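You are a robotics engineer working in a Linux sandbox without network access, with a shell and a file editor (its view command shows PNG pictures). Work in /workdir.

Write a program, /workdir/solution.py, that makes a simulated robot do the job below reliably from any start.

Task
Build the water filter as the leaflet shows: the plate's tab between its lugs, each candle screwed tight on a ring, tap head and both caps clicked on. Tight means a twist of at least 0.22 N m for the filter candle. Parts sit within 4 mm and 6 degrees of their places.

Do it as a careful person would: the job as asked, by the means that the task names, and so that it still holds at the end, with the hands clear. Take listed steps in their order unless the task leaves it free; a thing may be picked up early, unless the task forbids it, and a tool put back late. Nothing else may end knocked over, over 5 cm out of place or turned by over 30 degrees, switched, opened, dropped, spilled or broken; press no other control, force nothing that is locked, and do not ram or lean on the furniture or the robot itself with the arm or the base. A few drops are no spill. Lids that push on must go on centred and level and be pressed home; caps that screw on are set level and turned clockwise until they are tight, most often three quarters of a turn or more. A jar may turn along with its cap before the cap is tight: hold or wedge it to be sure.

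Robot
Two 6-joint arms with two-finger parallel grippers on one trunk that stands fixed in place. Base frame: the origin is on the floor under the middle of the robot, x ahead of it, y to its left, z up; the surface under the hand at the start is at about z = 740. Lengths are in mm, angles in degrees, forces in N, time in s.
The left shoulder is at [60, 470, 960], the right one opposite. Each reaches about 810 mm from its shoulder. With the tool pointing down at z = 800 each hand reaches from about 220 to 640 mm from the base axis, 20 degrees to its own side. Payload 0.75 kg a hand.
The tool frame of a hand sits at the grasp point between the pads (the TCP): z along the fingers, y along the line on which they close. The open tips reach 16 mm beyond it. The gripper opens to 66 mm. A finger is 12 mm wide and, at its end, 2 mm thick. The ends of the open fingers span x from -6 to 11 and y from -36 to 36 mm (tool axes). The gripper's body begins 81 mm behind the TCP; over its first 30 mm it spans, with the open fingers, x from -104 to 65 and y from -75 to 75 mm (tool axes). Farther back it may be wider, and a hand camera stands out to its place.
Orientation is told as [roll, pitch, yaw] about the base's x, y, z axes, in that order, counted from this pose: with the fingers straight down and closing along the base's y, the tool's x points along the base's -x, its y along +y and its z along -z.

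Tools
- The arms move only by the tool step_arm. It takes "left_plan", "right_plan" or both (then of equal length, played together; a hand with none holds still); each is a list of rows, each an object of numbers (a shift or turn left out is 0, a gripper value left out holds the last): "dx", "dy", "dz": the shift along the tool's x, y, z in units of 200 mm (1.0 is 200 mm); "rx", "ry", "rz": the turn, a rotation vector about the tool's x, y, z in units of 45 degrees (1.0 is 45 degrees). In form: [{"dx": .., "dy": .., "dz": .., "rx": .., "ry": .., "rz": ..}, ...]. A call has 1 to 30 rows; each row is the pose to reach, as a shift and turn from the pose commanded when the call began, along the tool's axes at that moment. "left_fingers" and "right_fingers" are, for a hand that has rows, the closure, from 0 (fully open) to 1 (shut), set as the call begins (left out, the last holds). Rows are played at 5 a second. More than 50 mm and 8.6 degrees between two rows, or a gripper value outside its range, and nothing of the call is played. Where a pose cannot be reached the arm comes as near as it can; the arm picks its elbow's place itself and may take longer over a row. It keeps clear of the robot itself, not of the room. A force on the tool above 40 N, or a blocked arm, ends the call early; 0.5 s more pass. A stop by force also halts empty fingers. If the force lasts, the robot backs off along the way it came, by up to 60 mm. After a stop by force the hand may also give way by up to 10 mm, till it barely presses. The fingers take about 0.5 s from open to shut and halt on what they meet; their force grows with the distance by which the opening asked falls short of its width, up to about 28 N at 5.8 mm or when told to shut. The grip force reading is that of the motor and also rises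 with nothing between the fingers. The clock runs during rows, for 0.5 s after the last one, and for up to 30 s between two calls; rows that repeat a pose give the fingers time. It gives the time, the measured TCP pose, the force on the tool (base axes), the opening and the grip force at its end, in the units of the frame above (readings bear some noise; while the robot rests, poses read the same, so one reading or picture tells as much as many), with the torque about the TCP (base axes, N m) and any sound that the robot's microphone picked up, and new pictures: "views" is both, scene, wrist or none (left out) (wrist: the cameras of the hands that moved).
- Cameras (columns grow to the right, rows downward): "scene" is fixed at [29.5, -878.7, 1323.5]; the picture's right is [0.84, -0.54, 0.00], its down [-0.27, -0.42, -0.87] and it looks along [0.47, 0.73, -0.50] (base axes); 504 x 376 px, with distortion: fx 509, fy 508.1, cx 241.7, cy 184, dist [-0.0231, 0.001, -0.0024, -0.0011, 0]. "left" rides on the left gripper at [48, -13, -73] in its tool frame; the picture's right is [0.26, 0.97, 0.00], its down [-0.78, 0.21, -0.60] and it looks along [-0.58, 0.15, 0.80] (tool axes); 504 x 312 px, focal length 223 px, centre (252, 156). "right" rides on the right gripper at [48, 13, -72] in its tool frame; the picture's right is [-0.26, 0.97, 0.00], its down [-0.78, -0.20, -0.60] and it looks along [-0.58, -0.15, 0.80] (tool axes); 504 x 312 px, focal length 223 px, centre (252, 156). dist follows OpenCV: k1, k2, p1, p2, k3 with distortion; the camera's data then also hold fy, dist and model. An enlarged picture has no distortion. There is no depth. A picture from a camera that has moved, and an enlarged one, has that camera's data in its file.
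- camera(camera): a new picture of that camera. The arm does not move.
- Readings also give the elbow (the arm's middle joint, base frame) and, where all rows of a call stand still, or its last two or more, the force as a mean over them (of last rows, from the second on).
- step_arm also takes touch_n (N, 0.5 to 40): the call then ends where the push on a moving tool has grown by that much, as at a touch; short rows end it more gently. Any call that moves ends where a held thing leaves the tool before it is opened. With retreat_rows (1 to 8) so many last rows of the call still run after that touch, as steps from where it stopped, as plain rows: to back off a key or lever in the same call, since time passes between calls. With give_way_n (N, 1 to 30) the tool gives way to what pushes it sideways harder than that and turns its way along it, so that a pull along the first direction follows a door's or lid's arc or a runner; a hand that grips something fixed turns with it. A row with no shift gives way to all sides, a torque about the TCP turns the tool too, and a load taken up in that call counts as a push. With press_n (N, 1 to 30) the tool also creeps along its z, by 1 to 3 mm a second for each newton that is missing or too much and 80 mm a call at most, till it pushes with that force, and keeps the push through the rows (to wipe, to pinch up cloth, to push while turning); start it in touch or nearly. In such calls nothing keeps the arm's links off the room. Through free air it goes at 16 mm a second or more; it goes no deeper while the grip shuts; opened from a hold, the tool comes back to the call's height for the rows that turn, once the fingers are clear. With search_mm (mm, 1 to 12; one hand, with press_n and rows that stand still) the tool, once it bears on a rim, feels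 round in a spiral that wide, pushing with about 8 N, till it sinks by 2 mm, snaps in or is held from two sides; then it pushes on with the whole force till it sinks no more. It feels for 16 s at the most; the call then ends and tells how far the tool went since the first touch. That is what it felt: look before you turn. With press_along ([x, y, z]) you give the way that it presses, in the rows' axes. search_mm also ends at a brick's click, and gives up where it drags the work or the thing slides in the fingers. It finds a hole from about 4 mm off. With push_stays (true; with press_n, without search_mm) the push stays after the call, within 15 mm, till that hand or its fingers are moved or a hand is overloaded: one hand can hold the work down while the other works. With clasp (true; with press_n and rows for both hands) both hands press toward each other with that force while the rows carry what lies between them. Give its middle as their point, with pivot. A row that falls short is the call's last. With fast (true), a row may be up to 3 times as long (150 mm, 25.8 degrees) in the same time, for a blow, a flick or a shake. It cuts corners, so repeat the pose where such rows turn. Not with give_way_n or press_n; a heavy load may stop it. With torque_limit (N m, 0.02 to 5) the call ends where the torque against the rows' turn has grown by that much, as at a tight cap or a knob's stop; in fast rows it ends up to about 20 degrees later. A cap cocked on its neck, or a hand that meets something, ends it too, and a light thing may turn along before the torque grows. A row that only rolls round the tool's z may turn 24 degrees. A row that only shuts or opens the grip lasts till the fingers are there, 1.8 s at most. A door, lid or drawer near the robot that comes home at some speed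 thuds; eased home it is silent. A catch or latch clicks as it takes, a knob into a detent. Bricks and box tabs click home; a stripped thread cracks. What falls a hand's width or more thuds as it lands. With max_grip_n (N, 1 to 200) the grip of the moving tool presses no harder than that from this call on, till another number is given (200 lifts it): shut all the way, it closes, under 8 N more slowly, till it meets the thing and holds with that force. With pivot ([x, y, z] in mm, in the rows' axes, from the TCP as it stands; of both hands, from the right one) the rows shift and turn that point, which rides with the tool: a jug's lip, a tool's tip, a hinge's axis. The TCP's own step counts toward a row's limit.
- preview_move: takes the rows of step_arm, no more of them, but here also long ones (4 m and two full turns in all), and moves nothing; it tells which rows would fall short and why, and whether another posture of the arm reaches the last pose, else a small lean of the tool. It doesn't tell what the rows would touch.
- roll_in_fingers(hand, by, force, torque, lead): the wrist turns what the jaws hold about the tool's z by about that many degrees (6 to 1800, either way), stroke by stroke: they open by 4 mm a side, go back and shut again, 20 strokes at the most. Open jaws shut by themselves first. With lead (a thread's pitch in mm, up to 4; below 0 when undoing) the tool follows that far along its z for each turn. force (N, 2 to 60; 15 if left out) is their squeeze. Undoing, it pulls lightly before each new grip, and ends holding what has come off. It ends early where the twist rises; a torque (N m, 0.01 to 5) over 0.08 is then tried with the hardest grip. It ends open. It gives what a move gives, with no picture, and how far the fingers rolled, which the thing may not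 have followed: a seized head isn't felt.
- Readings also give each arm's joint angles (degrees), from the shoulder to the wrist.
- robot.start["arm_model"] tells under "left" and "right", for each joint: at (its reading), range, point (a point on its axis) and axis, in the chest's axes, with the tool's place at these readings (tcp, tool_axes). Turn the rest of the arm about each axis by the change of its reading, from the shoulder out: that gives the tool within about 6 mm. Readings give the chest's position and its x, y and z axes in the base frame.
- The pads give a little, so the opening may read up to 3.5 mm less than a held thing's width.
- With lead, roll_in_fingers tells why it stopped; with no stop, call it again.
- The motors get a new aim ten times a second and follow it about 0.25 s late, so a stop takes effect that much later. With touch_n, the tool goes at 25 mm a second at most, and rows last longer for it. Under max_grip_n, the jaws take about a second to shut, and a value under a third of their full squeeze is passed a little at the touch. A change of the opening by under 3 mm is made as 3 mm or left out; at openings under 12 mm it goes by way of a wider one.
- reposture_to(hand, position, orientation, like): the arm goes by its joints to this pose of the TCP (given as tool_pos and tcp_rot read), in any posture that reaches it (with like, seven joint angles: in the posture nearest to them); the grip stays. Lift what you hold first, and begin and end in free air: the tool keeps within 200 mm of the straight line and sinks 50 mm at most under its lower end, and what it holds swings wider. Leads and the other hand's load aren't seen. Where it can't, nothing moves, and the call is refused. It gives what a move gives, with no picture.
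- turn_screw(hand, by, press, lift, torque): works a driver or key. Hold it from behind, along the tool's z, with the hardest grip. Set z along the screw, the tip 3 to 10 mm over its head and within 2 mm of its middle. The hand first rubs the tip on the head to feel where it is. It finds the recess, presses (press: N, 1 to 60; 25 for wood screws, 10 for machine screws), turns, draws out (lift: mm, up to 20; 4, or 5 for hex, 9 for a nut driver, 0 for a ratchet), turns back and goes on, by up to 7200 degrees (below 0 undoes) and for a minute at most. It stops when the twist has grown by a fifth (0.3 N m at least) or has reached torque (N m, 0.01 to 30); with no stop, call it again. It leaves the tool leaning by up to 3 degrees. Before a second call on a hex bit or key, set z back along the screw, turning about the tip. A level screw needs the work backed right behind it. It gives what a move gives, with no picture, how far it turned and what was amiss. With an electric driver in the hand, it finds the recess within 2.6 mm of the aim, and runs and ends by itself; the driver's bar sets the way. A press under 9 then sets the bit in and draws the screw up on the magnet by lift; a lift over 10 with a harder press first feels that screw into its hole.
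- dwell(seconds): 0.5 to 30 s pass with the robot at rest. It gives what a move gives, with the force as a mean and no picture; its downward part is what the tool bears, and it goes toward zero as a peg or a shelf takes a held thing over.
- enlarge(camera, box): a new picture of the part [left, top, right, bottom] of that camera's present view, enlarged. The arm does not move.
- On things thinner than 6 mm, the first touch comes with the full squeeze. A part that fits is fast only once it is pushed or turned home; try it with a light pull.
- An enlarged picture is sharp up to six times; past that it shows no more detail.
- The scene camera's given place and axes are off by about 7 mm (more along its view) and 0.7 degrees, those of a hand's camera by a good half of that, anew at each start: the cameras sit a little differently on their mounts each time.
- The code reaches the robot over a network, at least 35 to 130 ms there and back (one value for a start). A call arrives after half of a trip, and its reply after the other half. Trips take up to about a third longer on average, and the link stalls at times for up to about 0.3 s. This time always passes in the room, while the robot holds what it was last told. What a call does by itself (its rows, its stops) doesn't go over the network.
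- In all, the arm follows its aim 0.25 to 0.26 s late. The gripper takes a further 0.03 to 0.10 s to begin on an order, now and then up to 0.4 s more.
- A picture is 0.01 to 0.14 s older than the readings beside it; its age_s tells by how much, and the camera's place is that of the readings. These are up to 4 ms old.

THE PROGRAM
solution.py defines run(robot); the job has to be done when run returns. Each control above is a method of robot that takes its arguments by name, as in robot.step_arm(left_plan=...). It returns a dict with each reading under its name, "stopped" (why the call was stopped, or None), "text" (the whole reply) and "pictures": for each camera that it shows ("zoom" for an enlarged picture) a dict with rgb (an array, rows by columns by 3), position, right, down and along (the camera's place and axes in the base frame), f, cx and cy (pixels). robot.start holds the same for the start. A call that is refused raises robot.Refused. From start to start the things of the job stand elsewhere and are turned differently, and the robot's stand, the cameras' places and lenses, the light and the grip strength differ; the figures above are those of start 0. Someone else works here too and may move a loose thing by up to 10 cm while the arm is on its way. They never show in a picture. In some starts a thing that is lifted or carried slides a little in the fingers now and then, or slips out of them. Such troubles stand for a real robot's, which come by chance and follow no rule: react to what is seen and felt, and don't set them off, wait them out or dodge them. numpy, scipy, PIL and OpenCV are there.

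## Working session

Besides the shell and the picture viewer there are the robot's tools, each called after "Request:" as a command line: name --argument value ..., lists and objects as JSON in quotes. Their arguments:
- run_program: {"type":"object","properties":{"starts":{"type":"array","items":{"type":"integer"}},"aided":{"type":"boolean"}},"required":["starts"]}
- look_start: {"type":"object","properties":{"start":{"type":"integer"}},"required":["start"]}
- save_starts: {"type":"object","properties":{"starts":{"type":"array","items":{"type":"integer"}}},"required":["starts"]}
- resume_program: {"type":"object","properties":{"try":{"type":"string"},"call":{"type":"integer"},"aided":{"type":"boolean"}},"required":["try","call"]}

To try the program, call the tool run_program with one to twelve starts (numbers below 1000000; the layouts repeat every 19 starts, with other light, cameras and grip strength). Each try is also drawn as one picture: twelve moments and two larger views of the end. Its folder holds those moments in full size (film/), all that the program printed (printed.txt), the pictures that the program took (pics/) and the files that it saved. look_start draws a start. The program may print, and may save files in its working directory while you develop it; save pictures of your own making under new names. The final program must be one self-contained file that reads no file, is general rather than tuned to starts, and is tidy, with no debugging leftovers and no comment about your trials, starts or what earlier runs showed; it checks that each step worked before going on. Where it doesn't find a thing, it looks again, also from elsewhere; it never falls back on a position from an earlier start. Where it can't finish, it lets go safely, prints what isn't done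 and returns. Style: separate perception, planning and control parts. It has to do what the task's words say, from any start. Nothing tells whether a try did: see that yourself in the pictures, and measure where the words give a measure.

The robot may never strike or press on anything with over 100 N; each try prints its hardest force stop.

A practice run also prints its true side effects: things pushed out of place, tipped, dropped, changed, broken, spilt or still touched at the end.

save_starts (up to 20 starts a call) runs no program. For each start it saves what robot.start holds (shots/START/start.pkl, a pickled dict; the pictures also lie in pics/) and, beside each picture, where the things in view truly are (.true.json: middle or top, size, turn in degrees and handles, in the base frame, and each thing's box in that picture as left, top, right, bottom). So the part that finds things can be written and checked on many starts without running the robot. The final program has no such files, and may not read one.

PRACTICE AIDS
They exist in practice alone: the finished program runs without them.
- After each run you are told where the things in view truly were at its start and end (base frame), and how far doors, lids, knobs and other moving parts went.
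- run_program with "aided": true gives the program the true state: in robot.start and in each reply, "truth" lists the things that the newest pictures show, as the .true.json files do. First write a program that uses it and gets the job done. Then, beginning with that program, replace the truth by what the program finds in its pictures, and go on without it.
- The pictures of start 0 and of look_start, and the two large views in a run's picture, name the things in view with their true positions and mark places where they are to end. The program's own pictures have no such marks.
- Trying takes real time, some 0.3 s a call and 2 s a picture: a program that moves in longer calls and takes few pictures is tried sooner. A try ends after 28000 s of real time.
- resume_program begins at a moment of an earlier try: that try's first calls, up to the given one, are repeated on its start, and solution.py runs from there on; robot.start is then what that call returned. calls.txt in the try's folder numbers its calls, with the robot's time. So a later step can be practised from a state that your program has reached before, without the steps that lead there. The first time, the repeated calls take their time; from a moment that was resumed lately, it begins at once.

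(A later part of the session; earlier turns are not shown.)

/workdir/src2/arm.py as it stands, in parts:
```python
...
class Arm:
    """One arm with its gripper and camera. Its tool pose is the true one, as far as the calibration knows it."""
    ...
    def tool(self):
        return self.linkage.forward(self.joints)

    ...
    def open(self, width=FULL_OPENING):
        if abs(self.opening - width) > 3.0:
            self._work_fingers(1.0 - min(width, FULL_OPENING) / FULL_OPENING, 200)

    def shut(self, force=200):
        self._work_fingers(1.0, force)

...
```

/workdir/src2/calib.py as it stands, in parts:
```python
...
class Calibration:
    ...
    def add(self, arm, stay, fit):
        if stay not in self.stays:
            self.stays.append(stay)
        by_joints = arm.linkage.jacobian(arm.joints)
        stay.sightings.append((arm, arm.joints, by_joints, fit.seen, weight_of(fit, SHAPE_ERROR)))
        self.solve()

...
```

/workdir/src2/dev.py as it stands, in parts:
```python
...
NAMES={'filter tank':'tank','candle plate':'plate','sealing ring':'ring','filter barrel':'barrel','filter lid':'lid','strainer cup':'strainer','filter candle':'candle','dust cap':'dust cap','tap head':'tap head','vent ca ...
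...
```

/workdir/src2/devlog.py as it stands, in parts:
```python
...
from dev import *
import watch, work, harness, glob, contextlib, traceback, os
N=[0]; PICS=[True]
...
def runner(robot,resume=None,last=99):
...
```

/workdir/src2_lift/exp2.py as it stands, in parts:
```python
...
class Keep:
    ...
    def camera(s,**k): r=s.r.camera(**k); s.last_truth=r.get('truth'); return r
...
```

```bash
cd /workdir; for d in 054_start57 057_start60 057_start65 057_start67 061_start78 063_start90 063_start91 063_start95; do echo "== $d"; grep -B9 "left the tool\|not between" runs/$d/log.txt | grep -v "^  m.* d \[\|^    g z\|tab_score" | cut -c1-190; done
```

```text
== 054_start57
 < next_transfer ('right', '15.3', ('body', 62.0, 55), False) 3s
 > take_hold ('right', 'candle', ('body', 62.0, 55), '[301.0 -455.1 778.7 lean 90.3 yaw -108.2]', 'call', 169)
 < take_hold ('open', 46.4) 1s
While placing the tank: the right arm stopped: stopped in row 8 (right hand): the held thing left the tool; the commanded pose is now the measured one.
== 057_start60
 < next_transfer ('right', '18.3', ('body', 62.0, -55), False) 3s
 > take_hold ('right', 'candle', ('body', 62.0, -55), '[390.8 -281.3 776.9 lean 89.9 yaw -157.4]', 'call', 142)
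 < take_hold ('open', 45.8) 0s
While placing the tank: the right arm stopped: stopped in row 8 (right hand): the held thing left the tool; the commanded pose is now the measured one.
== 057_start65
== step 6 fitting the vent cap call 454 t 145.0
OFFS plat(-1.5 -0.2 y-0) | believed plate (-1.8 -0.1 y-0.6)
 > review ('vent cap', '[318.0 -165.6 751.9 lean 0.1 yaw 0.2]')
 < next_transfer ('right', '11.4', ('top', 2.5, 10), True) 1s
 > take_hold ('right', 'vent cap', ('top', 2.5, 10), '[318.0 -165.6 751.9 lean 0.0 yaw 0.2]', 'call', 458)
While fitting the vent cap: the vent cap is not between the fingers.
== 057_start67
 < lower 1.4 0s
 > review ('barrel', '[650.5 -138.0 752.2 lean 0.0 yaw -2.5]')
 < next_transfer ('right', '15.8', ('wall', -1, 35), False) 6s
 > take_hold ('right', 'barrel', ('wall', -1, 35), '[650.7 -138.3 752.3 lean 0.0 yaw -5.1]', 'call', 190)
 < take_hold ('open', 1.0) 0s
While placing the tank: the right arm stopped: stopped in row 8 (right hand): the held thing left the tool; the commanded pose is now the measured one.
== 061_start78
 > review ('candle', '[437.4 -285.3 752.0 lean 0.0 yaw -150.0]')
 < next_transfer ('right', '0.3', ('top', 62.0, 0), True) 1s
 > take_hold ('right', 'candle', ('top', 62.0, 0), '[437.6 -285.7 752.5 lean 0.0 yaw -150.0]', 'call', 862)
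 < take_hold ('open', 47.1) 1s
While fitting the candle: the right arm stopped: stopped in row 8 (right hand): the held thing left the tool; the commanded pose is now the measured one.
== 063_start90
 < next_transfer ('right', '2.1', ('top', 27.0, 0), True) 0s
 > take_hold ('right', 'plate', ('top', 27.0, 0), '[533.2 -332.3 751.5 lean 0.1 yaw -2.7]', 'call', 582)
 < take_hold ('open', 13.3) 0s
While fitting the plate: the right arm stopped: stopped in row 6 (right hand): the held thing left the tool; the commanded pose is now the measured one.
== 063_start91
 > review ('candle', '[438.5 -273.0 752.5 lean 0.1 yaw -0.4]')
 < next_transfer ('right', '0.3', ('top', 62.0, 0), True) 0s
 > take_hold ('right', 'candle', ('top', 62.0, 0), '[438.5 -273.2 752.3 lean 0.0 yaw -0.4]', 'call', 736)
 < take_hold ('open', 47.1) 1s
While fitting the candle: the right arm stopped: stopped in row 8 (right hand): the held thing left the tool; the commanded pose is now the measured one.
--
 > review ('strainer', '[603.3 493.9 751.5 lean 0.2 yaw -0.1]')
 < next_transfer ('left', '2.9', ('top', 35.5, 10), False) 5s
 > take_hold ('left', 'strainer', ('top', 35.5, 10), '[604.3 494.2 751.6 lean 0.1 yaw -0.3]', 'call', 1051)
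 < take_hold ('open', 45.0) 1s
 > set_down ('left', '[361.9 14.0 752.0 lean 0.0 yaw 0.0]')
While fitting the strainer: the left arm stopped: stopped in row 9 (left hand): the held thing left the tool; the commanded pose is now the measured one.
== 063_start95
 < next_transfer ('right', '15.0', ('body', 62.0, -55), False) 5s
 > take_hold ('right', 'candle', ('body', 62.0, -55), '[528.6 -401.1 777.0 lean 89.7 yaw -124.9]', 'call', 165)
 < take_hold ('open', 46.2) 1s
While placing the tank: the right arm stopped: stopped in row 8 (right hand): the held thing left the tool; the commanded pose is now the measured one.
```

```bash
cd /workdir; cat >> src2/devlog.py <<'E'
def stress(p,seed,kinds=None):
    """Development only: lets go of some parts just after they are lifted."""
    rng=np.random.default_rng(seed); tried=set(); old=Arm.glide
    def glide(self,T,step=25.,**o):
        lift=self.held is not None and step==8.0 and T[2,3]-self.tool[2,3]>40 and sys._getframe(1).f_code.co_name=='pick'
        old(self,T,step,**o)
        if lift and id(self.held) not in tried:
            tried.add(id(self.held))
            if (kinds is None or self.held.kind in kinds) and rng.random()<p:
                print('While DROP',self.held.kind,self.grasp.family,self.robot.n)
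                self.open(self.grasp.opening); self.robot.dwell(seconds=1.0); self.shut()
                for t in self.robot.camera(camera=self.side).get('truth',[]):
                    if NAMES.get(t['name'])==self.held.kind: print('   dropped truth',t['centre'],t['tilt'])
    Arm.glide=glide
E
sed -i 's/^import watch, work, harness, glob, contextlib, traceback, os/import watch, work, harness, glob, contextlib, traceback, os, sys/' src2/devlog.py
sed -i "s/\[:600\])$/[:900])/" src2/devlog.py
cat src2/harness.py; cat > solution.py <<'E'
import sys,os; sys.path[:0]=['/workdir/src2','/workdir']
import devlog
def run(robot):
    devlog.stress(0.45,int(os.getcwd().split('start')[-1]))
    devlog.runner(robot,None,99)
E
```

```text
"""Development only: counts calls, keeps checkpoints, resumes."""
import pickle, os, io
class Counting:
    def __init__(s,robot,n=0): s._r=robot; s.start=robot.start; s.Refused=robot.Refused; s.n=n
    def __getattr__(s,k):
        f=getattr(s._r,k)
        def g(*a,**kw):
            s.n+=1; r=f(*a,**kw)
            if k not in ('camera','enlarge'):
                with open('replies.txt','a') as o: o.write(f"#{s.n} {k} { {a:(len(b) if a.endswith('plan') else b) for a,b in kw.items()} }\n"+r['text']+'\n')
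            return r
        return g
def dump(job,path):
    import parts, shapes
    names={id(v):k for k,v in parts.SHAPES.items()}
    class P(pickle.Pickler):
        def persistent_id(s,o): return 'robot' if isinstance(o,Counting) else names.get(id(o))
    with open(path,'wb') as f: P(f).dump(job)
def load(path,robot):
    import parts
    class U(pickle.Unpickler):
        def persistent_load(s,k): return robot if k=='robot' else parts.SHAPES[k]
    job=U(open(path,'rb')).load()
    for p in job.room.parts:
        if p.seat: p.seat=next(s for s in parts.LEAFLET if s.kind==p.seat.kind and abs(s.place-p.seat.place).max()<1)
    return job

def spy(Arm):
    old=Arm.play
    def play(self,commands,**o):
        before=self.joints.copy(); known=self.aim_known
        r=old(self,commands,**o)
        with open('moves.pkl','ab') as f: pickle.dump(dict(n=self.robot.n,side=self.side,before=before,cmd=commands[-1],prev=commands[-2] if len(commands)>1 else None,q=self.joints,F=self.force,M=self.moment,held=self.held and self.held.kind,stopped=r,known=known),f)
        return r
    Arm.play=play
```

Request:
run_program --starts '[112,113,114,115,116,117,118,119]' --aided true

```text
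start 112: the program ran to its end; ended at 2386 s after 1380 calls; force stops 0; side effects: none; picture: runs/067_start112/film.png
truly, at the start (base frame, mm): filter tank middle [475.0, 39.0, 848.0], turned -88.0 degrees; candle plate middle [506.0, 245.0, 780.0], turned -88.0 degrees; sealing ring middle [394.0, -80.0, 762.0], turned -88.0 degrees; sealing ring middle [397.0, -150.0, 762.0], turned -88.0 degrees; sealing ring middle [400.0, -220.0, 762.0], turned -88.0 degrees; filter barrel middle [584.0, -168.0, 819.0], turned -21.0 degrees; filter lid middle [350.0, 364.0, 766.0], turned -88.0 degrees; strainer cup middle [591.0, 457.0, 773.0], turned 74.0 degrees; filter candle middle [579.0, -327.0, 803.0], turned -88.0 degrees; filter candle middle [481.0, -350.0, 776.0], turned -21.0 degrees; filter candle middle [389.0, -335.0, 803.0], turned -88.0 degrees; dust cap middle [321.0, 217.0, 760.0], turned -88.0 degrees; tap head middle [330.0, 128.0, 766.0], turned -88.0 degrees; vent cap middle [325.0, -118.0, 761.0], turned -88.0 degrees; black work board middle [444.0, 37.0, 754.0], turned -88.0 degrees
truly, at the end (base frame, mm): filter tank middle [404.0, -547.0, 836.0], turned -163.0 degrees; candle plate middle [413.0, -576.0, 944.0], turned -163.0 degrees; filter barrel middle [414.0, -583.0, 1000.0], turned 176.0 degrees; filter lid middle [413.0, -583.0, 1074.0], turned 150.0 degrees; strainer cup middle [413.0, -584.0, 1082.0], turned -63.0 degrees; filter candle middle [371.0, -574.0, 989.0], turned -154.0 degrees; filter candle middle [429.0, -628.0, 989.0], turned -28.0 degrees; filter candle middle [447.0, -551.0, 989.0], turned -124.0 degrees; dust cap middle [413.0, -584.0, 1101.0], turned 171.0 degrees; tap head middle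 [378.0, -461.0, 869.0], turned 123.0 degrees; vent cap middle [416.0, -585.0, 971.0], turned -145.0 degrees
While DROP candle ('body', 62.0, 90) 150
While placing the tank: the candle is not between the fingers.
While DROP tap head ('top', 13.5, 0) 375
While fitting the tap head: the tap head is not between the fingers.
While DROP plate ('top', 27.0, 0) 480
While fitting the plate: the plate is not between the fingers.
While fitting the vent cap: the vent cap is not where it was.
While DROP ring ('top', -1.5, 0) 684
While fitting the ring: the ring is not between the fingers.
While DROP ring ('top', -1.5, 0) 762
While fitting the ring: the ring is not between the fingers.
While DROP lid ('top', 15.0, 0) 1146
While fitting the lid: the lid is not between the fingers.
END 17

start 113: the program ran to its end; ended at 2299 s after 1374 calls; force stops 0; side effects: none; picture: runs/067_start113/film.png
truly, at the start (base frame, mm): filter tank middle [531.0, 52.0, 848.0], turned -93.0 degrees; candle plate middle [580.0, 255.0, 780.0], turned -93.0 degrees; sealing ring middle [439.0, -58.0, 762.0], turned -93.0 degrees; sealing ring middle [435.0, -128.0, 762.0], turned -93.0 degrees; sealing ring middle [432.0, -198.0, 762.0], turned -93.0 degrees; filter barrel middle [569.0, -165.0, 819.0], turned -93.0 degrees; filter lid middle [435.0, 387.0, 766.0], turned -93.0 degrees; strainer cup middle [584.0, 451.0, 773.0], turned 51.0 degrees; filter candle middle [620.0, -322.0, 776.0], turned -74.0 degrees; filter candle middle [530.0, -301.0, 776.0], turned 38.0 degrees; filter candle middle [411.0, -312.0, 803.0], turned -93.0 degrees; dust cap middle [393.0, 244.0, 760.0], turned -93.0 degrees; tap head middle [394.0, 154.0, 766.0], turned -93.0 degrees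; vent cap middle [367.0, -90.0, 761.0], turned -93.0 degrees; black work board middle [499.0, 54.0, 754.0], turned -93.0 degrees
truly, at the end (base frame, mm): filter tank middle [400.0, -508.0, 836.0], turned -150.0 degrees; candle plate middle [417.0, -534.0, 944.0], turned -150.0 degrees; filter barrel middle [420.0, -541.0, 1000.0], turned 9.0 degrees; filter lid middle [418.0, -541.0, 1074.0], turned 146.0 degrees; strainer cup middle [417.0, -541.0, 1082.0], turned -90.0 degrees; filter candle middle [445.0, -582.0, 989.0], turned 49.0 degrees; filter candle middle [376.0, -543.0, 989.0], turned -53.0 degrees; filter candle middle [445.0, -502.0, 989.0], turned -131.0 degrees; dust cap middle [417.0, -541.0, 1101.0], turned 159.0 degrees; tap head middle [355.0, -431.0, 868.0], turned 133.0 degrees; vent cap middle [422.0, -542.0, 971.0], turned -151.0 degrees
While DROP candle ('body', 62.0, 110) 152
While placing the tank: the candle is not between the fingers.
While DROP candle ('body', 62.0, -55) 236
While placing the tank: the candle is not between the fingers.
While DROP barrel ('wall', 1, 0) 294
While placing the tank: the barrel is not between the fingers.
While DROP ring ('top', -1.5, 0) 684
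While fitting the ring: the ring is not between the fingers.
While DROP ring ('top', -1.5, 10) 758
While fitting the ring: the ring is not between the fingers.
While DROP dust cap ('top', 2.5, 0) 1289
While fitting the dust cap: the dust cap is not between the fingers.
END 17

start 114: the program ran to its end; ended at 2422 s after 1435 calls; force stops 0; side effects: none; picture: runs/067_start114/film.png
truly, at the start (base frame, mm): filter tank middle [483.0, -94.0, 848.0], turned -88.0 degrees; candle plate middle [514.0, 113.0, 780.0], turned -88.0 degrees; sealing ring middle [401.0, -212.0, 762.0], turned -88.0 degrees; sealing ring middle [403.0, -282.0, 762.0], turned -88.0 degrees; sealing ring middle [406.0, -352.0, 762.0], turned -88.0 degrees; filter barrel middle [571.0, -299.0, 819.0], turned -92.0 degrees; filter lid middle [359.0, 232.0, 766.0], turned -88.0 degrees; strainer cup middle [581.0, 346.0, 768.0], turned 53.0 degrees; filter candle middle [589.0, -439.0, 776.0], turned 11.0 degrees; filter candle middle [505.0, -441.0, 776.0], turned -34.0 degrees; filter candle middle [400.0, -433.0, 776.0], turned 108.0 degrees; dust cap middle [320.0, 97.0, 760.0], turned -13.0 degrees; tap head middle [338.0, -4.0, 766.0], turned -88.0 degrees; vent cap middle [351.0, -246.0, 761.0], turned -16.0 degrees; black work board middle [451.0, -95.0, 754.0], turned -88.0 degrees
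truly, at the end (base frame, mm): filter tank middle [376.0, -658.0, 836.0], turned -56.0 degrees; candle plate middle [400.0, -641.0, 944.0], turned -57.0 degrees; filter barrel middle [406.0, -636.0, 1000.0], turned -149.0 degrees; filter lid middle [405.0, -634.0, 1074.0], turned 76.0 degrees; strainer cup middle [405.0, -633.0, 1082.0], turned -105.0 degrees; filter candle middle [446.0, -611.0, 989.0], turned -70.0 degrees; filter candle middle [367.0, -616.0, 989.0], turned 27.0 degrees; dust cap middle [405.0, -633.0, 1101.0], turned -105.0 degrees; tap head middle [302.0, -708.0, 868.0], turned -113.0 degrees
While DROP candle ('body', 62.0, -55) 175
While placing the tank: the candle is not between the fingers.
While DROP candle ('body', 62.0, -110) 256
While placing the tank: the candle is not between the fingers.
While DROP vent cap ('top', 2.5, 0) 561
While fitting the vent cap: the vent cap is not between the fingers.
While DROP ring ('top', -1.5, 0) 727
While fitting the ring: the ring is not between the fingers.
While fitting the candle: the candle cannot be brought to its place as it is held.
While fitting the candle: the candle is not where it was.
While fitting the candle: the right arm stopped: stopped in row 8 (right hand): the held thing left the tool; the commanded pose is now the measured one.
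While DROP lid ('top', 15.0, 30) 1209
While fitting the lid: the lid is not between the fingers.
While DROP strainer ('top', 35.5, 20) 1302
While fitting the strainer: the strainer is not

start 115: the program ran to its end; ended at 2349 s after 1444 calls; force stops 0; side effects: none; picture: runs/067_start115/film.png
truly, at the start (base frame, mm): filter tank middle [515.0, -38.0, 848.0], turned -89.0 degrees; candle plate middle [551.0, 168.0, 780.0], turned -89.0 degrees; sealing ring middle [430.0, -154.0, 762.0], turned -89.0 degrees; sealing ring middle [431.0, -224.0, 762.0], turned -89.0 degrees; sealing ring middle [432.0, -294.0, 762.0], turned -89.0 degrees; filter barrel middle [567.0, -252.0, 819.0], turned -89.0 degrees; filter lid middle [398.0, 290.0, 766.0], turned -89.0 degrees; strainer cup middle [608.0, 327.0, 773.0], turned 147.0 degrees; filter candle middle [609.0, -406.0, 803.0], turned -89.0 degrees; filter candle middle [530.0, -389.0, 776.0], turned 82.0 degrees; filter candle middle [424.0, -402.0, 776.0], turned 118.0 degrees; dust cap middle [361.0, 155.0, 760.0], turned -99.0 degrees; tap head middle [372.0, 55.0, 766.0], turned -89.0 degrees; vent cap middle [361.0, -190.0, 761.0], turned -89.0 degrees; black work board middle [483.0, -38.0, 754.0], turned -89.0 degrees
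truly, at the end (base frame, mm): filter tank middle [363.0, -613.0, 836.0], turned -166.0 degrees; candle plate middle [369.0, -640.0, 944.0], turned -167.0 degrees; filter barrel middle [372.0, -649.0, 1000.0], turned 123.0 degrees; filter lid middle [372.0, -649.0, 1074.0], turned 102.0 degrees; strainer cup middle [371.0, -649.0, 1082.0], turned 7.0 degrees; filter candle middle [405.0, -617.0, 989.0], turned -68.0 degrees; filter candle middle [327.0, -635.0, 989.0], turned 19.0 degrees; dust cap middle [371.0, -649.0, 1101.0], turned 152.0 degrees; tap head middle [342.0, -526.0, 869.0], turned 152.0 degrees; vent cap middle [371.0, -649.0, 971.0], turned -164.0 degrees
While DROP tap head ('top', 13.5, 20) 374
While fitting the tap head: the tap head is not between the fingers.
While DROP plate ('top', 27.0, 20) 469
While fitting the plate: the plate is not between the fingers.
While DROP ring ('top', -1.5, 0) 611
While fitting the ring: the ring is not between the fingers.
While DROP ring ('top', -1.5, 0) 687
While fitting the ring: the ring is not between the fingers.
While DROP ring ('top', -1.5, 0) 763
While fitting the ring: the ring is not between the fingers.
While DROP lid ('top', 15.0, 20) 1182
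While fitting the lid: the lid is not between the fingers.
While DROP strainer ('top', 35.5, 10) 1280
While fitting the strainer: the strainer is not between the fingers.
END 17

start 116: the program ran to its end; ended at 2564 s after 1466 calls; force stops 0; side effects: none; picture: runs/067_start116/film.png
truly, at the start (base frame, mm): filter tank middle [585.0, 96.0, 848.0], turned -89.0 degrees; candle plate middle [620.0, 302.0, 780.0], turned -89.0 degrees; sealing ring middle [502.0, -21.0, 762.0], turned -89.0 degrees; sealing ring middle [503.0, -91.0, 762.0], turned -89.0 degrees; sealing ring middle [505.0, -161.0, 762.0], turned -89.0 degrees; filter barrel middle [678.0, -117.0, 819.0], turned 40.0 degrees; filter lid middle [475.0, 521.0, 765.0], turned 71.0 degrees; strainer cup middle [659.0, 490.0, 773.0], turned -22.0 degrees; filter candle middle [699.0, -288.0, 776.0], turned -162.0 degrees; filter candle middle [587.0, -274.0, 803.0], turned -89.0 degrees; filter candle middle [493.0, -277.0, 803.0], turned -89.0 degrees; dust cap middle [435.0, 277.0, 760.0], turned -89.0 degrees; tap head middle [442.0, 187.0, 766.0], turned -89.0 degrees; vent cap middle [459.0, -68.0, 761.0], turned 30.0 degrees; black work board middle [554.0, 95.0, 754.0], turned -89.0 degrees
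truly, at the end (base frame, mm): filter tank middle [450.0, -480.0, 836.0], turned 163.0 degrees; candle plate middle [442.0, -509.0, 944.0], turned 163.0 degrees; filter barrel middle [438.0, -517.0, 1000.0], turned 20.0 degrees; filter lid middle [437.0, -517.0, 1074.0], turned -126.0 degrees; strainer cup middle [438.0, -518.0, 1082.0], turned -130.0 degrees; filter candle middle [484.0, -507.0, 989.0], turned 151.0 degrees; filter candle middle [408.0, -484.0, 989.0], turned 171.0 degrees; filter candle middle [425.0, -561.0, 989.0], turned -70.0 degrees; dust cap middle [438.0, -518.0, 1101.0], turned -166.0 degrees; tap head middle [476.0, -395.0, 868.0], turned 104.0 degrees
While DROP barrel ('wall', -1, 45) 152
While placing the tank: the barrel is not between the fingers.
While placing the tank: the candle is not where it was.
While fitting the tap head: the tap head is not where it was.
While DROP ring ('top', -1.5, 10) 705
While fitting the ring: the ring is not between the fingers.
While DROP ring ('top', -1.5, 30) 824
While fitting the ring: the ring is not between the fingers.
While DROP lid ('top', 15.0, 10) 1210
While fitting the lid: the lid is not between the fingers.
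While DROP strainer ('top', 35.5, 20) 1309
While fitting the strainer: the strainer is not between the fingers.
END 17

start 117: the program ran to its end; ended at 2416 s after 1386 calls; force stops 0; side effects: none; picture: runs/067_start117/film.png
truly, at the start (base frame, mm): filter tank middle [468.0, 66.0, 848.0], turned -92.0 degrees; candle plate middle [514.0, 270.0, 780.0], turned -92.0 degrees; sealing ring middle [378.0, -46.0, 762.0], turned -92.0 degrees; sealing ring middle [376.0, -116.0, 762.0], turned -92.0 degrees; sealing ring middle [374.0, -186.0, 762.0], turned -92.0 degrees; filter barrel middle [571.0, -178.0, 819.0], turned -5.0 degrees; filter lid middle [344.0, 485.0, 765.0], turned 175.0 degrees; strainer cup middle [558.0, 459.0, 773.0], turned 24.0 degrees; filter candle middle [546.0, -306.0, 803.0], turned -92.0 degrees; filter candle middle [451.0, -304.0, 803.0], turned -92.0 degrees; filter candle middle [371.0, -322.0, 776.0], turned -115.0 degrees; dust cap middle [327.0, 255.0, 760.0], turned -92.0 degrees; tap head middle [329.0, 165.0, 766.0], turned -92.0 degrees; vent cap middle [307.0, -79.0, 761.0], turned -92.0 degrees; black work board middle [437.0, 67.0, 754.0], turned -92.0 degrees
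truly, at the end (base frame, mm): filter tank middle [416.0, -510.0, 836.0], turned -155.0 degrees; candle plate middle [430.0, -536.0, 944.0], turned -155.0 degrees; filter barrel middle [432.0, -543.0, 1000.0], turned 113.0 degrees; filter lid middle [431.0, -543.0, 1074.0], turned -62.0 degrees; strainer cup middle [431.0, -544.0, 1082.0], turned -115.0 degrees; filter candle middle [388.0, -540.0, 989.0], turned -135.0 degrees; filter candle middle [460.0, -506.0, 989.0], turned -120.0 degrees; filter candle middle [453.0, -586.0, 989.0], turned 29.0 degrees; dust cap middle [431.0, -544.0, 1101.0], turned 153.0 degrees; tap head middle [378.0, -430.0, 868.0], turned 127.0 degrees; vent cap middle [433.0, -544.0, 971.0], turned -172.0 degrees
While DROP barrel ('wall', 1, 0) 181
While placing the tank: the barrel is not between the fingers.
While DROP candle ('top', 62.0, 0) 265
While placing the tank: the candle is not between the fingers.
While DROP plate ('top', 27.0, 0) 484
While fitting the plate: the plate is not between the fingers.
While DROP ring ('top', -1.5, 0) 623
While fitting the ring: the ring is not between the fingers.
While DROP ring ('top', -1.5, 0) 696
While fitting the ring: the ring is not between the fingers.
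While DROP strainer ('top', 35.5, 0) 1204
While fitting the strainer: the strainer is not between the fingers.
While DROP dust cap ('top', 2.5, 0) 1306
While fitting the dust cap: the dust cap is not between the fingers.
END 17

start 118: the program ran to its end; ended at 2039 s after 1240 calls; force stops 1, the hardest at 40 N; side effects: none; picture: runs/067_start118/film.png
truly, at the start (base frame, mm): filter tank middle [568.0, -44.0, 848.0], turned -89.0 degrees; candle plate middle [605.0, 162.0, 780.0], turned -89.0 degrees; sealing ring middle [482.0, -160.0, 762.0], turned -89.0 degrees; sealing ring middle [483.0, -230.0, 762.0], turned -89.0 degrees; sealing ring middle [484.0, -300.0, 762.0], turned -89.0 degrees; filter barrel middle [606.0, -247.0, 819.0], turned 88.0 degrees; filter lid middle [484.0, 357.0, 766.0], turned -91.0 degrees; strainer cup middle [651.0, 355.0, 773.0], turned -50.0 degrees; filter candle middle [660.0, -413.0, 803.0], turned -89.0 degrees; filter candle middle [570.0, -392.0, 776.0], turned -162.0 degrees; filter candle middle [470.0, -415.0, 803.0], turned -89.0 degrees; dust cap middle [438.0, 158.0, 760.0], turned -72.0 degrees; tap head middle [425.0, 50.0, 766.0], turned -89.0 degrees; vent cap middle [413.0, -195.0, 761.0], turned -89.0 degrees; black work board middle [536.0, -44.0, 754.0], turned -89.0 degrees
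truly, at the end (base frame, mm): filter tank middle [432.0, -606.0, 836.0], turned 138.0 degrees; candle plate middle [414.0, -627.0, 944.0], turned 138.0 degrees; filter barrel middle [407.0, -634.0, 1000.0], turned 56.0 degrees; filter lid middle [406.0, -633.0, 1074.0], turned 65.0 degrees; strainer cup middle [405.0, -632.0, 1082.0], turned -177.0 degrees; filter candle middle [393.0, -590.0, 989.0], turned -170.0 degrees; filter candle middle [377.0, -668.0, 989.0], turned -37.0 degrees; filter candle middle [453.0, -643.0, 989.0], turned -123.0 degrees; dust cap middle [405.0, -632.0, 1101.0], turned -173.0 degrees; tap head middle [491.0, -539.0, 868.0], turned 93.0 degrees
While DROP candle ('body', 62.0, 20) 225
While placing the tank: the right arm stopped: stopped in row 5 (right hand): the force on the tool passed its limit at 40 N (the readings are from after the stop); the commanded pose is now the measured one.
While DROP tap head ('top', 13.5, 20) 347
While fitting the tap head: the tap head is not between the fingers.
While DROP vent cap ('top', 2.5, 0) 489
While fitting the vent cap: the vent cap is not between the fingers.
While DROP ring ('top', -1.5, 0) 641
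While fitting the ring: the ring is not between the fingers.
While DROP lid ('top', 15.0, 30) 1016
While fitting the lid: the lid is not between the fingers.
END 17

start 119: the program ran to its end; ended at 2165 s after 1312 calls; force stops 0; side effects: none; picture: runs/067_start119/film.png
truly, at the start (base frame, mm): filter tank middle [521.0, -23.0, 848.0], turned -90.0 degrees; candle plate middle [560.0, 182.0, 780.0], turned -90.0 degrees; sealing ring middle [435.0, -139.0, 762.0], turned -90.0 degrees; sealing ring middle [436.0, -209.0, 762.0], turned -90.0 degrees; sealing ring middle [436.0, -279.0, 762.0], turned -90.0 degrees; filter barrel middle [571.0, -238.0, 819.0], turned -90.0 degrees; filter lid middle [445.0, 384.0, 766.0], turned 12.0 degrees; strainer cup middle [612.0, 336.0, 773.0], turned 158.0 degrees; filter candle middle [516.0, -393.0, 803.0], turned -90.0 degrees; filter candle middle [421.0, -394.0, 803.0], turned -90.0 degrees; dust cap middle [374.0, 161.0, 760.0], turned -90.0 degrees; tap head middle [379.0, 71.0, 766.0], turned -90.0 degrees; vent cap middle [365.0, -174.0, 761.0], turned -90.0 degrees; black work board middle [490.0, -24.0, 754.0], turned -90.0 degrees
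truly, at the end (base frame, mm): filter tank middle [396.0, -596.0, 836.0], turned -170.0 degrees; candle plate middle [402.0, -626.0, 944.0], turned -169.0 degrees; filter barrel middle [403.0, -634.0, 1000.0], turned -120.0 degrees; filter lid middle [403.0, -633.0, 1074.0], turned -125.0 degrees; strainer cup middle [403.0, -633.0, 1082.0], turned 52.0 degrees; filter candle middle [413.0, -680.0, 989.0], turned -177.0 degrees; filter candle middle [361.0, -620.0, 989.0], turned -87.0 degrees; filter candle middle [439.0, -605.0, 989.0], turned -132.0 degrees; dust cap middle [403.0, -633.0, 1101.0], turned -168.0 degrees; tap head middle [380.0, -508.0, 868.0], turned 148.0 degrees
While DROP tap head ('top', 13.5, 20) 331
While fitting the tap head: the tap head is not between the fingers.
While DROP vent cap ('top', 2.5, 0) 484
While fitting the vent cap: the vent cap is not between the fingers.
While DROP ring ('top', -1.5, -10) 604
While fitting the ring: the ring is not between the fingers.
While DROP lid ('top', 15.0, 10) 1045
While fitting the lid: the lid is not between the fingers.
While DROP dust cap ('top', 2.5, 10) 1223
While fitting the dust cap: the dust cap is not between the fingers.
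END 17
```

```bash
cd /workdir; tail -2 runs/067_start114/log.txt; echo; grep -B8 -A22 "DROP candle" runs/067_start118/log.txt | cut -c1-200; echo; grep -B14 -A32 "cannot be brought" runs/067_start114/log.txt | cut -c1-200
```

```text
OFFS plat(-0.4 -0.5 y-1) barr(0.7 -1.5) lid(0.4 -3.7) stra(-0.1 -4.5) cand(-0.4 0.2) cand(-1.1 -0.0) | believed plate (-0.4 0.8 y-0.6)
END 17

  m106 candle 0.75/1.00 d [-0.1 -0.   0.4 -0.   0.  -0. ] 0.1s
  m107 candle 0.67/1.00 d [-0.3  0.1  0.1  0.  -0.  -0. ] 0.1s
 < next_transfer ('right', '8.1', ('body', 62.0, 20), False) 3s
 > take_hold ('right', 'candle', ('body', 62.0, 20), '[656.7 -411.3 752.2 lean 0.0 yaw -0.2]', 'call', 216)
  m108 candle 0.75/0.96 d [ 0.1 -0.2  0.1 -0.1 -0.1  0. ] 0.1s
  m109 candle 0.74/0.93 d [ 0.2 -0.1 -0.1 -0.   0.  -0. ] 0.0s
  m110 candle 0.73/0.93 d [ 0.1 -0.  -0.1 -0.   0.   0. ] 0.0s
 < take_hold ('open', 47.0) 0s
While DROP candle ('body', 62.0, 20) 225
   dropped truth [658.0, -412.0, 804.0] 0
   dropped truth [292.0, -818.0, 791.0] 0
   dropped truth [470.0, -415.0, 803.0] 0
  m111 hand candle 0.35/0.66 d [-1.  -0.6 -1.5 -0.7 -0.2  0.1] 0.0s
  m112 hand candle 0.44/0.62 d [-0.9 -0.5 -9.1 -0.4 -0.4  0.1] 0.3s
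 > set_down ('right', '[403.2 -274.4 752.0 lean 0.0 yaw 0.0]')
  m113 hand candle 0.37/0.63 d [-0.1 -0.5  0.5 -0.4 -0.  -0.1] 0.1s
  m114 hand candle 0.47/0.60 d [-0.5 -1.1 -7.8 -1.   0.4 -0. ] 0.4s
While placing the tank: the right arm stopped: stopped in row 5 (right hand): the force on the tool passed its limit at 40 N (the readings are from after the stop); the commanded pose is now the measu
 > put_away right
 > set_down ('right', '[403.9 -364.4 752.0 lean 0.0 yaw 0.0]')
  m115 hand candle 0.52/0.50 d [-3.5  5.2 -0.6  3.4  1.2 -0.4] 0.0s
    g z 864.2 miss [ 1.9  3.8  5.8  0.5 -0.7  0.1] F [-4.3  3.1 17.8] 
 < lower 30.7 0s
 < next_drag ('right', ('wall', 1, 35), 37, '[615.6 -412.6 752.0 lean 0.0 yaw 105.5]') 0s
 > take_hold ('right', 'tank', ('wall', 1, 35), '[602.3 -42.7 752.1 lean 0.0 yaw -179.2]', 'call', 244)
  m116 tank 0.52/0.23 d [ 2.4  0.7 -0.7  0.  -0.2  0. ] 0.1s
 < take_hold ('open', 1.9) 0s
    heave miss [ 2.7 -9.3 -1.5 -1.1  0.3 -0.4] F [13.   7.1 -7.5] el 65 open 1.8 true slip (array([ 3. ,  1.8,  3. , -0.9]), 0)
  m117 hand tank 0.45/0.03 d [ 0.4  2.   0.5  0.8  0.5 -1.7] 0.4s
    heave miss [-3.3  1.  -1.1  0.1  0.6 -0.4] F [15.6 16.4 -6.6] el 66 open 1.8 true slip (array([ 6.9, -1.2,  1.2, -1.8]), 2)
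  m118 hand tank 0.47/0.03 d [ 6.  -2.1  0.5  0.1 -0.5 -4.8] 0.5s

OFFS plat(0.8 1.1 y-1) | believed plate (0.3 1.5 y-0.5)
 > review ('candle', '[223.2 -773.5 740.0 lean 0.0 yaw 164.9]')
  m303 candle 0.68/1.00 d [-0.3  1.9  1.1  0.1  0.  -0. ] 0.1s
  m304 candle 0.51/0.94 d [-0.2  2.6  0.1  0.   0.  -0. ] 0.1s
  m305 candle 0.66/1.00 d [ 0.1 -0.2  0.  -0.  -0.  -0. ] 0.0s
  m306 candle 0.64/0.93 d [-0.2  2.4  0.1  0.  -0.  -0. ] 0.1s
 < next_transfer ('right', '0.6', ('top', 62.0, 0), True) 0s
 > take_hold ('right', 'candle', ('top', 62.0, 0), '[223.0 -771.7 740.4 lean 0.1 yaw 164.9]', 'call', 794)
  m307 candle 0.70/1.00 d [ 0.2 -0.1  1.1  0.1  0.   0. ] 0.1s
  m308 candle 0.70/1.00 d [-0.2 -0.3  0.7  0.   0.1  0. ] 0.0s
  m309 candle 0.68/1.00 d [-0.1 -0.2  0.5  0.   0.1  0. ] 0.0s
 < take_hold ('open', 46.8) 1s
  m310 hand candle 0.30/0.81 d [-1.   0.8 -1.2  0.2  0.7  0. ] 0.1s
  m311 hand candle 0.40/0.94 d [ 18.1 -35.9   6.  -33.3 -17.4  -0.8] 0.3s
While fitting the candle: the candle cannot be brought to its place as it is held.
 > put_away right
 > set_down ('right', '[360.0 -440.6 752.0 lean 0.0 yaw 0.0]')
  m312 hand candle 0.47/0.91 d [-1.5  0.2  0.9  0.1  1.6  0.3] 0.0s
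    g z 849.4 miss [ 4.2  2.   3.1  0.8 -1.   0.2] F [14.6  4.3 14.9] 
    g z 849.3 miss [ 3.9  1.9  5.5  0.7 -1.   0.3] F [20.9  2.9 22.6] 
 < lower 15.9 0s
 > review ('candle', '[365.4 -437.8 752.0 lean 0.0 yaw -119.3]')
  m313 candle 0.14/1.00 d [-17.4  -8.6  -0.2  -0.7  -0.   -0. ] 0.1s
While fitting the candle: the candle is not where it was.
  m314 candle 0.76/1.00 d [-0.8  3.2  1.   0.1 -0.8 -1.8] 0.1s
  m315 candle 0.04/0.90 d [-12.1  14.7  -2.8   2.   -2.6  -0.7] 0.2s
  m316 candle 0.02/0.80 d [ 2.1 16.1  0.4 -1.1  0.4  1. ] 0.2s
  m317 candle 0.10/0.72 d [-13.4  19.5  -0.3  -1.7  -0.2  -0.2] 0.1s
  m318 candle 0.06/0.76 d [11.9 23.3  1.1 -1.3 -1.   1.1] 0.1s
  m319 candle 0.04/0.90 d [-5.4 17.8  1.7 -0.8 -2.   1.7] 0.1s
  m320 candle 0.40/1.00 d [-7.1 -1.8 -1.6 -0.2  1.8 -2.3] 0.1s
  m321 candle 0.07/0.87 d [ 7.  11.8  1.1  0.9 -1.2 -2.8] 0.2s
  m322 candle 0.01/0.61 d [ 0.7 14.1 -1.2 -0.6  0.2  1.9] 0.1s
  m323 candle 0.06/0.57 d [-10.9   7.7  -1.3  -1.3  -0.1  -1. ] 0.1s
  m324 candle 0.03/0.66 d [11.5 12.5  0.3  0.1  0.1 -0.1] 0.1s
  m325 candle 0.08/0.83 d [ 2.4 14.   0.3  0.9  2.2  0.1] 0.1s
  m326 candle 0.72/1.00 d [-0.7 -1.1 -0.  -0.   0.  -0.1] 0.0s
 < identify ('candle', True, 1, '[330.1 -451.0 776.7 lean 90.5 yaw -173.0]', '[328.9 -448.3 777.4 lean 89.8 yaw -3.2]') 2s
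 > review ('candle', '[293.7 -825.1 740.0 lean 0.0 yaw -164.1]')
  m327 candle 0.69/1.00 d [ 0.   2.1  0.7  0.1  0.  -0. ] 0.1s
  m328 candle 0.46/0.82 d [-0.1  1.5 -0.  -0.   0.  -0. ] 0.1s
  m329 candle 0.65/1.00 d [-0.4  0.1  0.1 -0.   0.   0.1] 0.1s
 < next_transfer ('right', '1.2', ('top', 62.0, 0), True) 0s
 > take_hold ('right', 'candle', ('top', 62.0, 0), '[293.8 -823.1 740.3 lean 0.1 yaw -164.1]', 'call', 833)
  m330 candle 0.75/1.00 d [-0.1 -0.3  0.8  0.1  0.  -0. ] 0.0s
  m331 candle 0.70/1.00 d [-0.2 -0.3  0.6  0.1  0.  -0. ] 0.1s
  m332 candle 0.67/1.00 d [-0.2 -0.2  0.4  0.1  0.  -0. ] 0.0s
```

```bash
cd /workdir; grep -B22 -A14 "passed its limit" runs/067_start118/replies.txt | cut -c1-220; cat src2/haul.py
```

```text
#233 step_arm {'right_plan': 5}
time: 488.4
left_tool_pos: [292.6, 423.3, 1140.2]
left_tcp_rot: [-1.5, 0.2, 1.1]
left_contact_force: [0.1, 0.4, 0.1]
left_moment: [0.0, 0.03, 0.0]
left_grip_width: 65.9
left_grasp_force: 0.0
left_joint angles: [10.1, -21.1, 0.0, 96.0, 1.5, 105.1, 11.6]
left_elbow: [8.1, 479.2, 1261.1]
right_tool_pos: [412.6, -262.4, 864.5]
right_tcp_rot: [-3.5, -23.2, 76.8]
right_contact_force: [-3.1, 0.4, -0.9]
right_moment: [0.03, -0.45, -0.13]
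right_grip_width: 43.4
right_grasp_force: 28.9
right_joint angles: [22.5, 11.9, 0.0, 118.3, 28.5, 36.3, -74.8]
right_elbow: [171.0, -424.0, 1241.0]
right joints allow a turn about the tool's z of: [250.0, -100.0]
chest position: [-0.0, -0.1, 959.9]
chest axes: [[1.0, 0.0, 0.0001], [0.0, 1.0, 0.0], [-0.0001, 0.0, 1.0]]
stops so far: 1, the hardest at 40 N
stopped in row 5 (right hand): the force on the tool passed its limit at 40 N (the readings are from after the stop); the commanded pose is now the measured one
#234 step_arm {'right_plan': 6}
time: 490.2
left_tool_pos: [292.6, 423.3, 1140.2]
left_tcp_rot: [-1.5, 0.2, 1.1]
left_contact_force: [0.8, -0.3, -0.6]
left_moment: [0.0, 0.01, 0.03]
left_grip_width: 65.9
left_grasp_force: 0.1
left_joint angles: [10.1, -21.1, 0.0, 96.0, 1.5, 105.1, 11.6]
left_elbow: [8.1, 479.2, 1261.1]
right_tool_pos: [415.0, -262.3, 900.6]
right_tcp_rot: [-3.6, -22.8, 76.9]
right_contact_force: [2.2, 1.0, -11.0]
right_moment: [0.02, -0.26, -0.1]
from plan import *
from scipy.ndimage import gaussian_filter1d
from scipy.sparse import csgraph, csr_matrix

# =============================================================================
# Planning: sliding the tank, which is too heavy to carry, to where one arm can reach all over it
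# =============================================================================

TANK_RADIUS, TRAY = 89.0, (vec(80.0, -39.0), vec(164.5, 39.0))
LANE_GRID = np.arange(-120.0, 111.0, 10.0), np.arange(-720.0, 201.0, 10.0), np.arange(0.0, 360.0, 7.5)


def footprint_gap(points):
    """How far points in the tank's frame are from the ground that it covers."""
    to_tray = np.linalg.norm(points - np.clip(points, *TRAY), axis=-1)
    return np.minimum(np.linalg.norm(points, axis=-1) - TANK_RADIUS, to_tray)


def site_cost(room, arm, T):
    """How awkward it would be to build on the tank at this pose; infinite unless it stands wholly on the table."""
    middle, socket = span(arm, apply(T, [np.zeros(3), SOCKET]))
    on_table = room.on_board(apply(T, SHAPES["tank"].hull))[:, 1].max() < -BOARD_HALF[1] - 4.0
    backed = room.on_board(apply(T, SOCKET))[0] > -BOARD_HALF[0] - 20.0
    return abs(middle - 375.0) + max(abs(socket - 380.0) - 70.0, 0.0) if on_table and backed else np.inf


def is_building_site(room, arm, tank):
    return tank.lean < 1.5 and site_cost(room, arm, tank.pose) < 55.0


class Lane:
    """The cheapest way for the tank to a building site, round what is fixed and through few loose parts."""

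    def __init__(self, room, builder, arms):
        self.room, self.tank = room, room.the("tank")
        x, y, yaw = np.meshgrid(*LANE_GRID, indexing="ij")
        self.states = np.stack([x, y, yaw], -1).reshape(-1, 3)
        spots = apply(room.board, self.states * [1.0, 1.0, 0.0])
        toll = 1.0 + np.maximum(np.min([span(arm, spots) for arm in arms], axis=0) - 670.0, 0.0) / 15.0
        held = [part for part in room.parts for _, stay in room.holders
                if norm((place_of(stay.pose) - part.centre)[:2]) < 8.0]
        self.loose = [part for part in room.parts if part is not self.tank and part not in held]
        gaps = self._gaps(room.things([self.tank, *self.loose]) + [room.leaflet], self.states)
        toll += 2.0 * ramp(gaps, 32.0, 8.0) ** 2 + 30.0 * ramp(gaps, 8.0, 0.0)
        for part in self.loose:
            in_the_way = ramp(self._gaps([(part.shape, part.pose)], self.states), 30.0, 12.0)
            toll += in_the_way * (0.8 + 3.0 * (part.kind in KEYED))
        self.path = self._cheapest(toll, builder, np.abs(span(builder, spots) - 375.0) < 30.0)

    def _gaps(self, things, states):
        """For each state (x, y and turn in the board's frame) how far the tank is from the nearest thing."""
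        gaps = np.full(len(states), 60.0)
        for shape, T in things:
            outline = outline_of(shape, inverse(self.room.board) @ T)
            near = np.nonzero((np.abs(states[:, :2] - outline.mean(0)) < np.ptp(outline, axis=0) / 2 + 230.0).all(1))[0]
            cosine, sine = np.cos(np.radians(states[near, 2])), np.sin(np.radians(states[near, 2]))
            for point in np.vstack([outline, outline.mean(0)]):
                dx, dy = (point - states[near, :2]).T
                from_tank = np.c_[cosine * dx + sine * dy, cosine * dy - sine * dx]
                gaps[near] = np.minimum(gaps[near], footprint_gap(from_tank))
        return gaps

    def _cheapest(self, toll, builder, in_reach):
        number = np.arange(len(toll)).reshape([len(axis) for axis in LANE_GRID])
        here, there, costs = [], [], []
        for step in [step for step in itertools.product((-1, 0, 1), repeat=3) if step > (0, 0, 0)]:
            a, b = number.ravel(), np.roll(number, step, (0, 1, 2)).ravel()
            joined_up = np.abs(self.states[a, :2] - self.states[b, :2]).max(1) < 15.0
            here, there = here + [a[joined_up]], there + [b[joined_up]]
            length = norm(step[:2]) + 1.0 * abs(step[2]) if any(step[:2]) else 3.0
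            costs.append(5.0 * length * (toll[here[-1]] + toll[there[-1]]))
        graph = csr_matrix((np.concatenate(costs), (np.concatenate(here), np.concatenate(there))), (len(toll),) * 2)
        T = inverse(self.room.board) @ self.tank.pose
        start = np.r_[T[:2, 3], yaw_of(T)]
        from_start = self.states - start
        first = np.argmin(np.linalg.norm(from_start[:, :2], axis=1) + np.abs(wrap(from_start[:, 2])))
        totals, previous = csgraph.dijkstra(graph, False, first, return_predecessors=True)
        ends = np.nonzero(in_reach & (self.states[:, 1] < -BOARD_HALF[1] - TANK_RADIUS))[0]
        totals = totals[ends] + 40.0 * toll[ends]
        best = np.inf, None
        for k in np.argsort(totals):
            if totals[k] < best[0]:
                extra = site_cost(self.room, builder, shifted(self.pose_at(self.states[ends[k]]), [0.0, 14.0, 0.0]))
                best = min(best, (totals[k] + 4.0 * extra + 1000.0 * (extra > 30.0), ends[k]), key=lambda end: end[0])
        if best[1] is None:
            raise Setback("there is no place to build the filter")
        way = [best[1]]
        while previous[way[-1]] >= 0:
            way.append(previous[way[-1]])
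        path = np.vstack([start, self.states[way[-2::-1]]])
        path[:, 2] = np.degrees(np.unwrap(np.radians(path[:, 2])))
        return np.vstack([gaussian_filter1d(path, 1.3, axis=0, mode="nearest")[1:-1], path[-1]])

    def pose_at(self, state):
        """The tank's pose in a state, at the height at which it stands now."""
        return slid(pose(UP * self.room.ground(place_of(self.tank.pose), 40.0)),
                    self.room.board @ pose([*state[:2], 0.0], rot_z(state[2])))

    def blockers(self):
        """The loose parts that are in the way."""
        return [part for part in self.loose if self._gaps([(part.shape, part.pose)], self.path).min() < 12.0]

    def ground_taken(self):
        return [(self.tank.shape, self.pose_at(state)) for state in [*self.path[:-1:4], self.path[-1]]]

    def on_step(self, T):
        """Whether the tank would hang over the board's edge at this pose."""
        ys = self.room.on_board(apply(T, self.tank.shape.hull))[:, 1]
        return self.room.on_board(place_of(T))[1] < 45.0 - BOARD_HALF[1] and ys.max() > -BOARD_HALF[1] - 4.0

    def _stretch(self, arm, grasp, poses, elbow):
        """The cost of each step for as long as the arm can go along with this grasp."""
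        before, q, costs = self.tank.pose, posture(arm, self.tank.pose @ grasp.pose), []
        for T in poses:
            last, q = q, posture(arm, T @ grasp.pose)
            if q is None or q[2] < elbow or np.abs(q - last).max() > 20.0:
                break
            pull = unit(place_of(T) - place_of(before))
            lever = unit((T[:3, :3] @ place_of(grasp.pose)) * [1.0, 1.0, 0.0])
            costs.append(5.0 * (1.0 - pull @ lever) + 8.0 * norm(np.cross(pull, lever)) + 0.3 * max(0.0, 60.0 - q[2]))
            before = T
        return costs

    def next_drag(self, arms):
        """The arm, the grasp and the tank's poses for the best first stretch of the lane."""
        room, tank, best = self.room, self.tank, (np.inf, None)
        poses = [self.pose_at(state) for state in self.path]
        stops = [200.0 / n * (n < len(poses)) + 30.0 * self.on_step(T) for n, T in enumerate(poses, 1)]
        for elbow in LEAST_ELBOWS:
            for arm in arms:
                for cost, grasp in ways_to_take(room, arm, tank, tank.pose, rise=0.0, elbow=elbow):
                    steps = self._stretch(arm, grasp, poses[:14 if grasp.tilt > 40.0 else 40], elbow)
                    options = [(0.5 * cost + np.mean(steps[:n]) + stops[n - 1], n)
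                               for n in range(min(3, len(poses)), len(steps) + 1)]
                    for total, n in sorted(options):
                        if total >= best[0]:
                            break
                        if reach_cost(room, arm, tank, poses[n - 1], grasp, 0.0, elbow - 6.0) is not None:
                            best = total, (arm, grasp, poses[:n])
            if best[1] is not None:
                return best[1]
        raise Setback("no arm can slide the tank from where it is")
```

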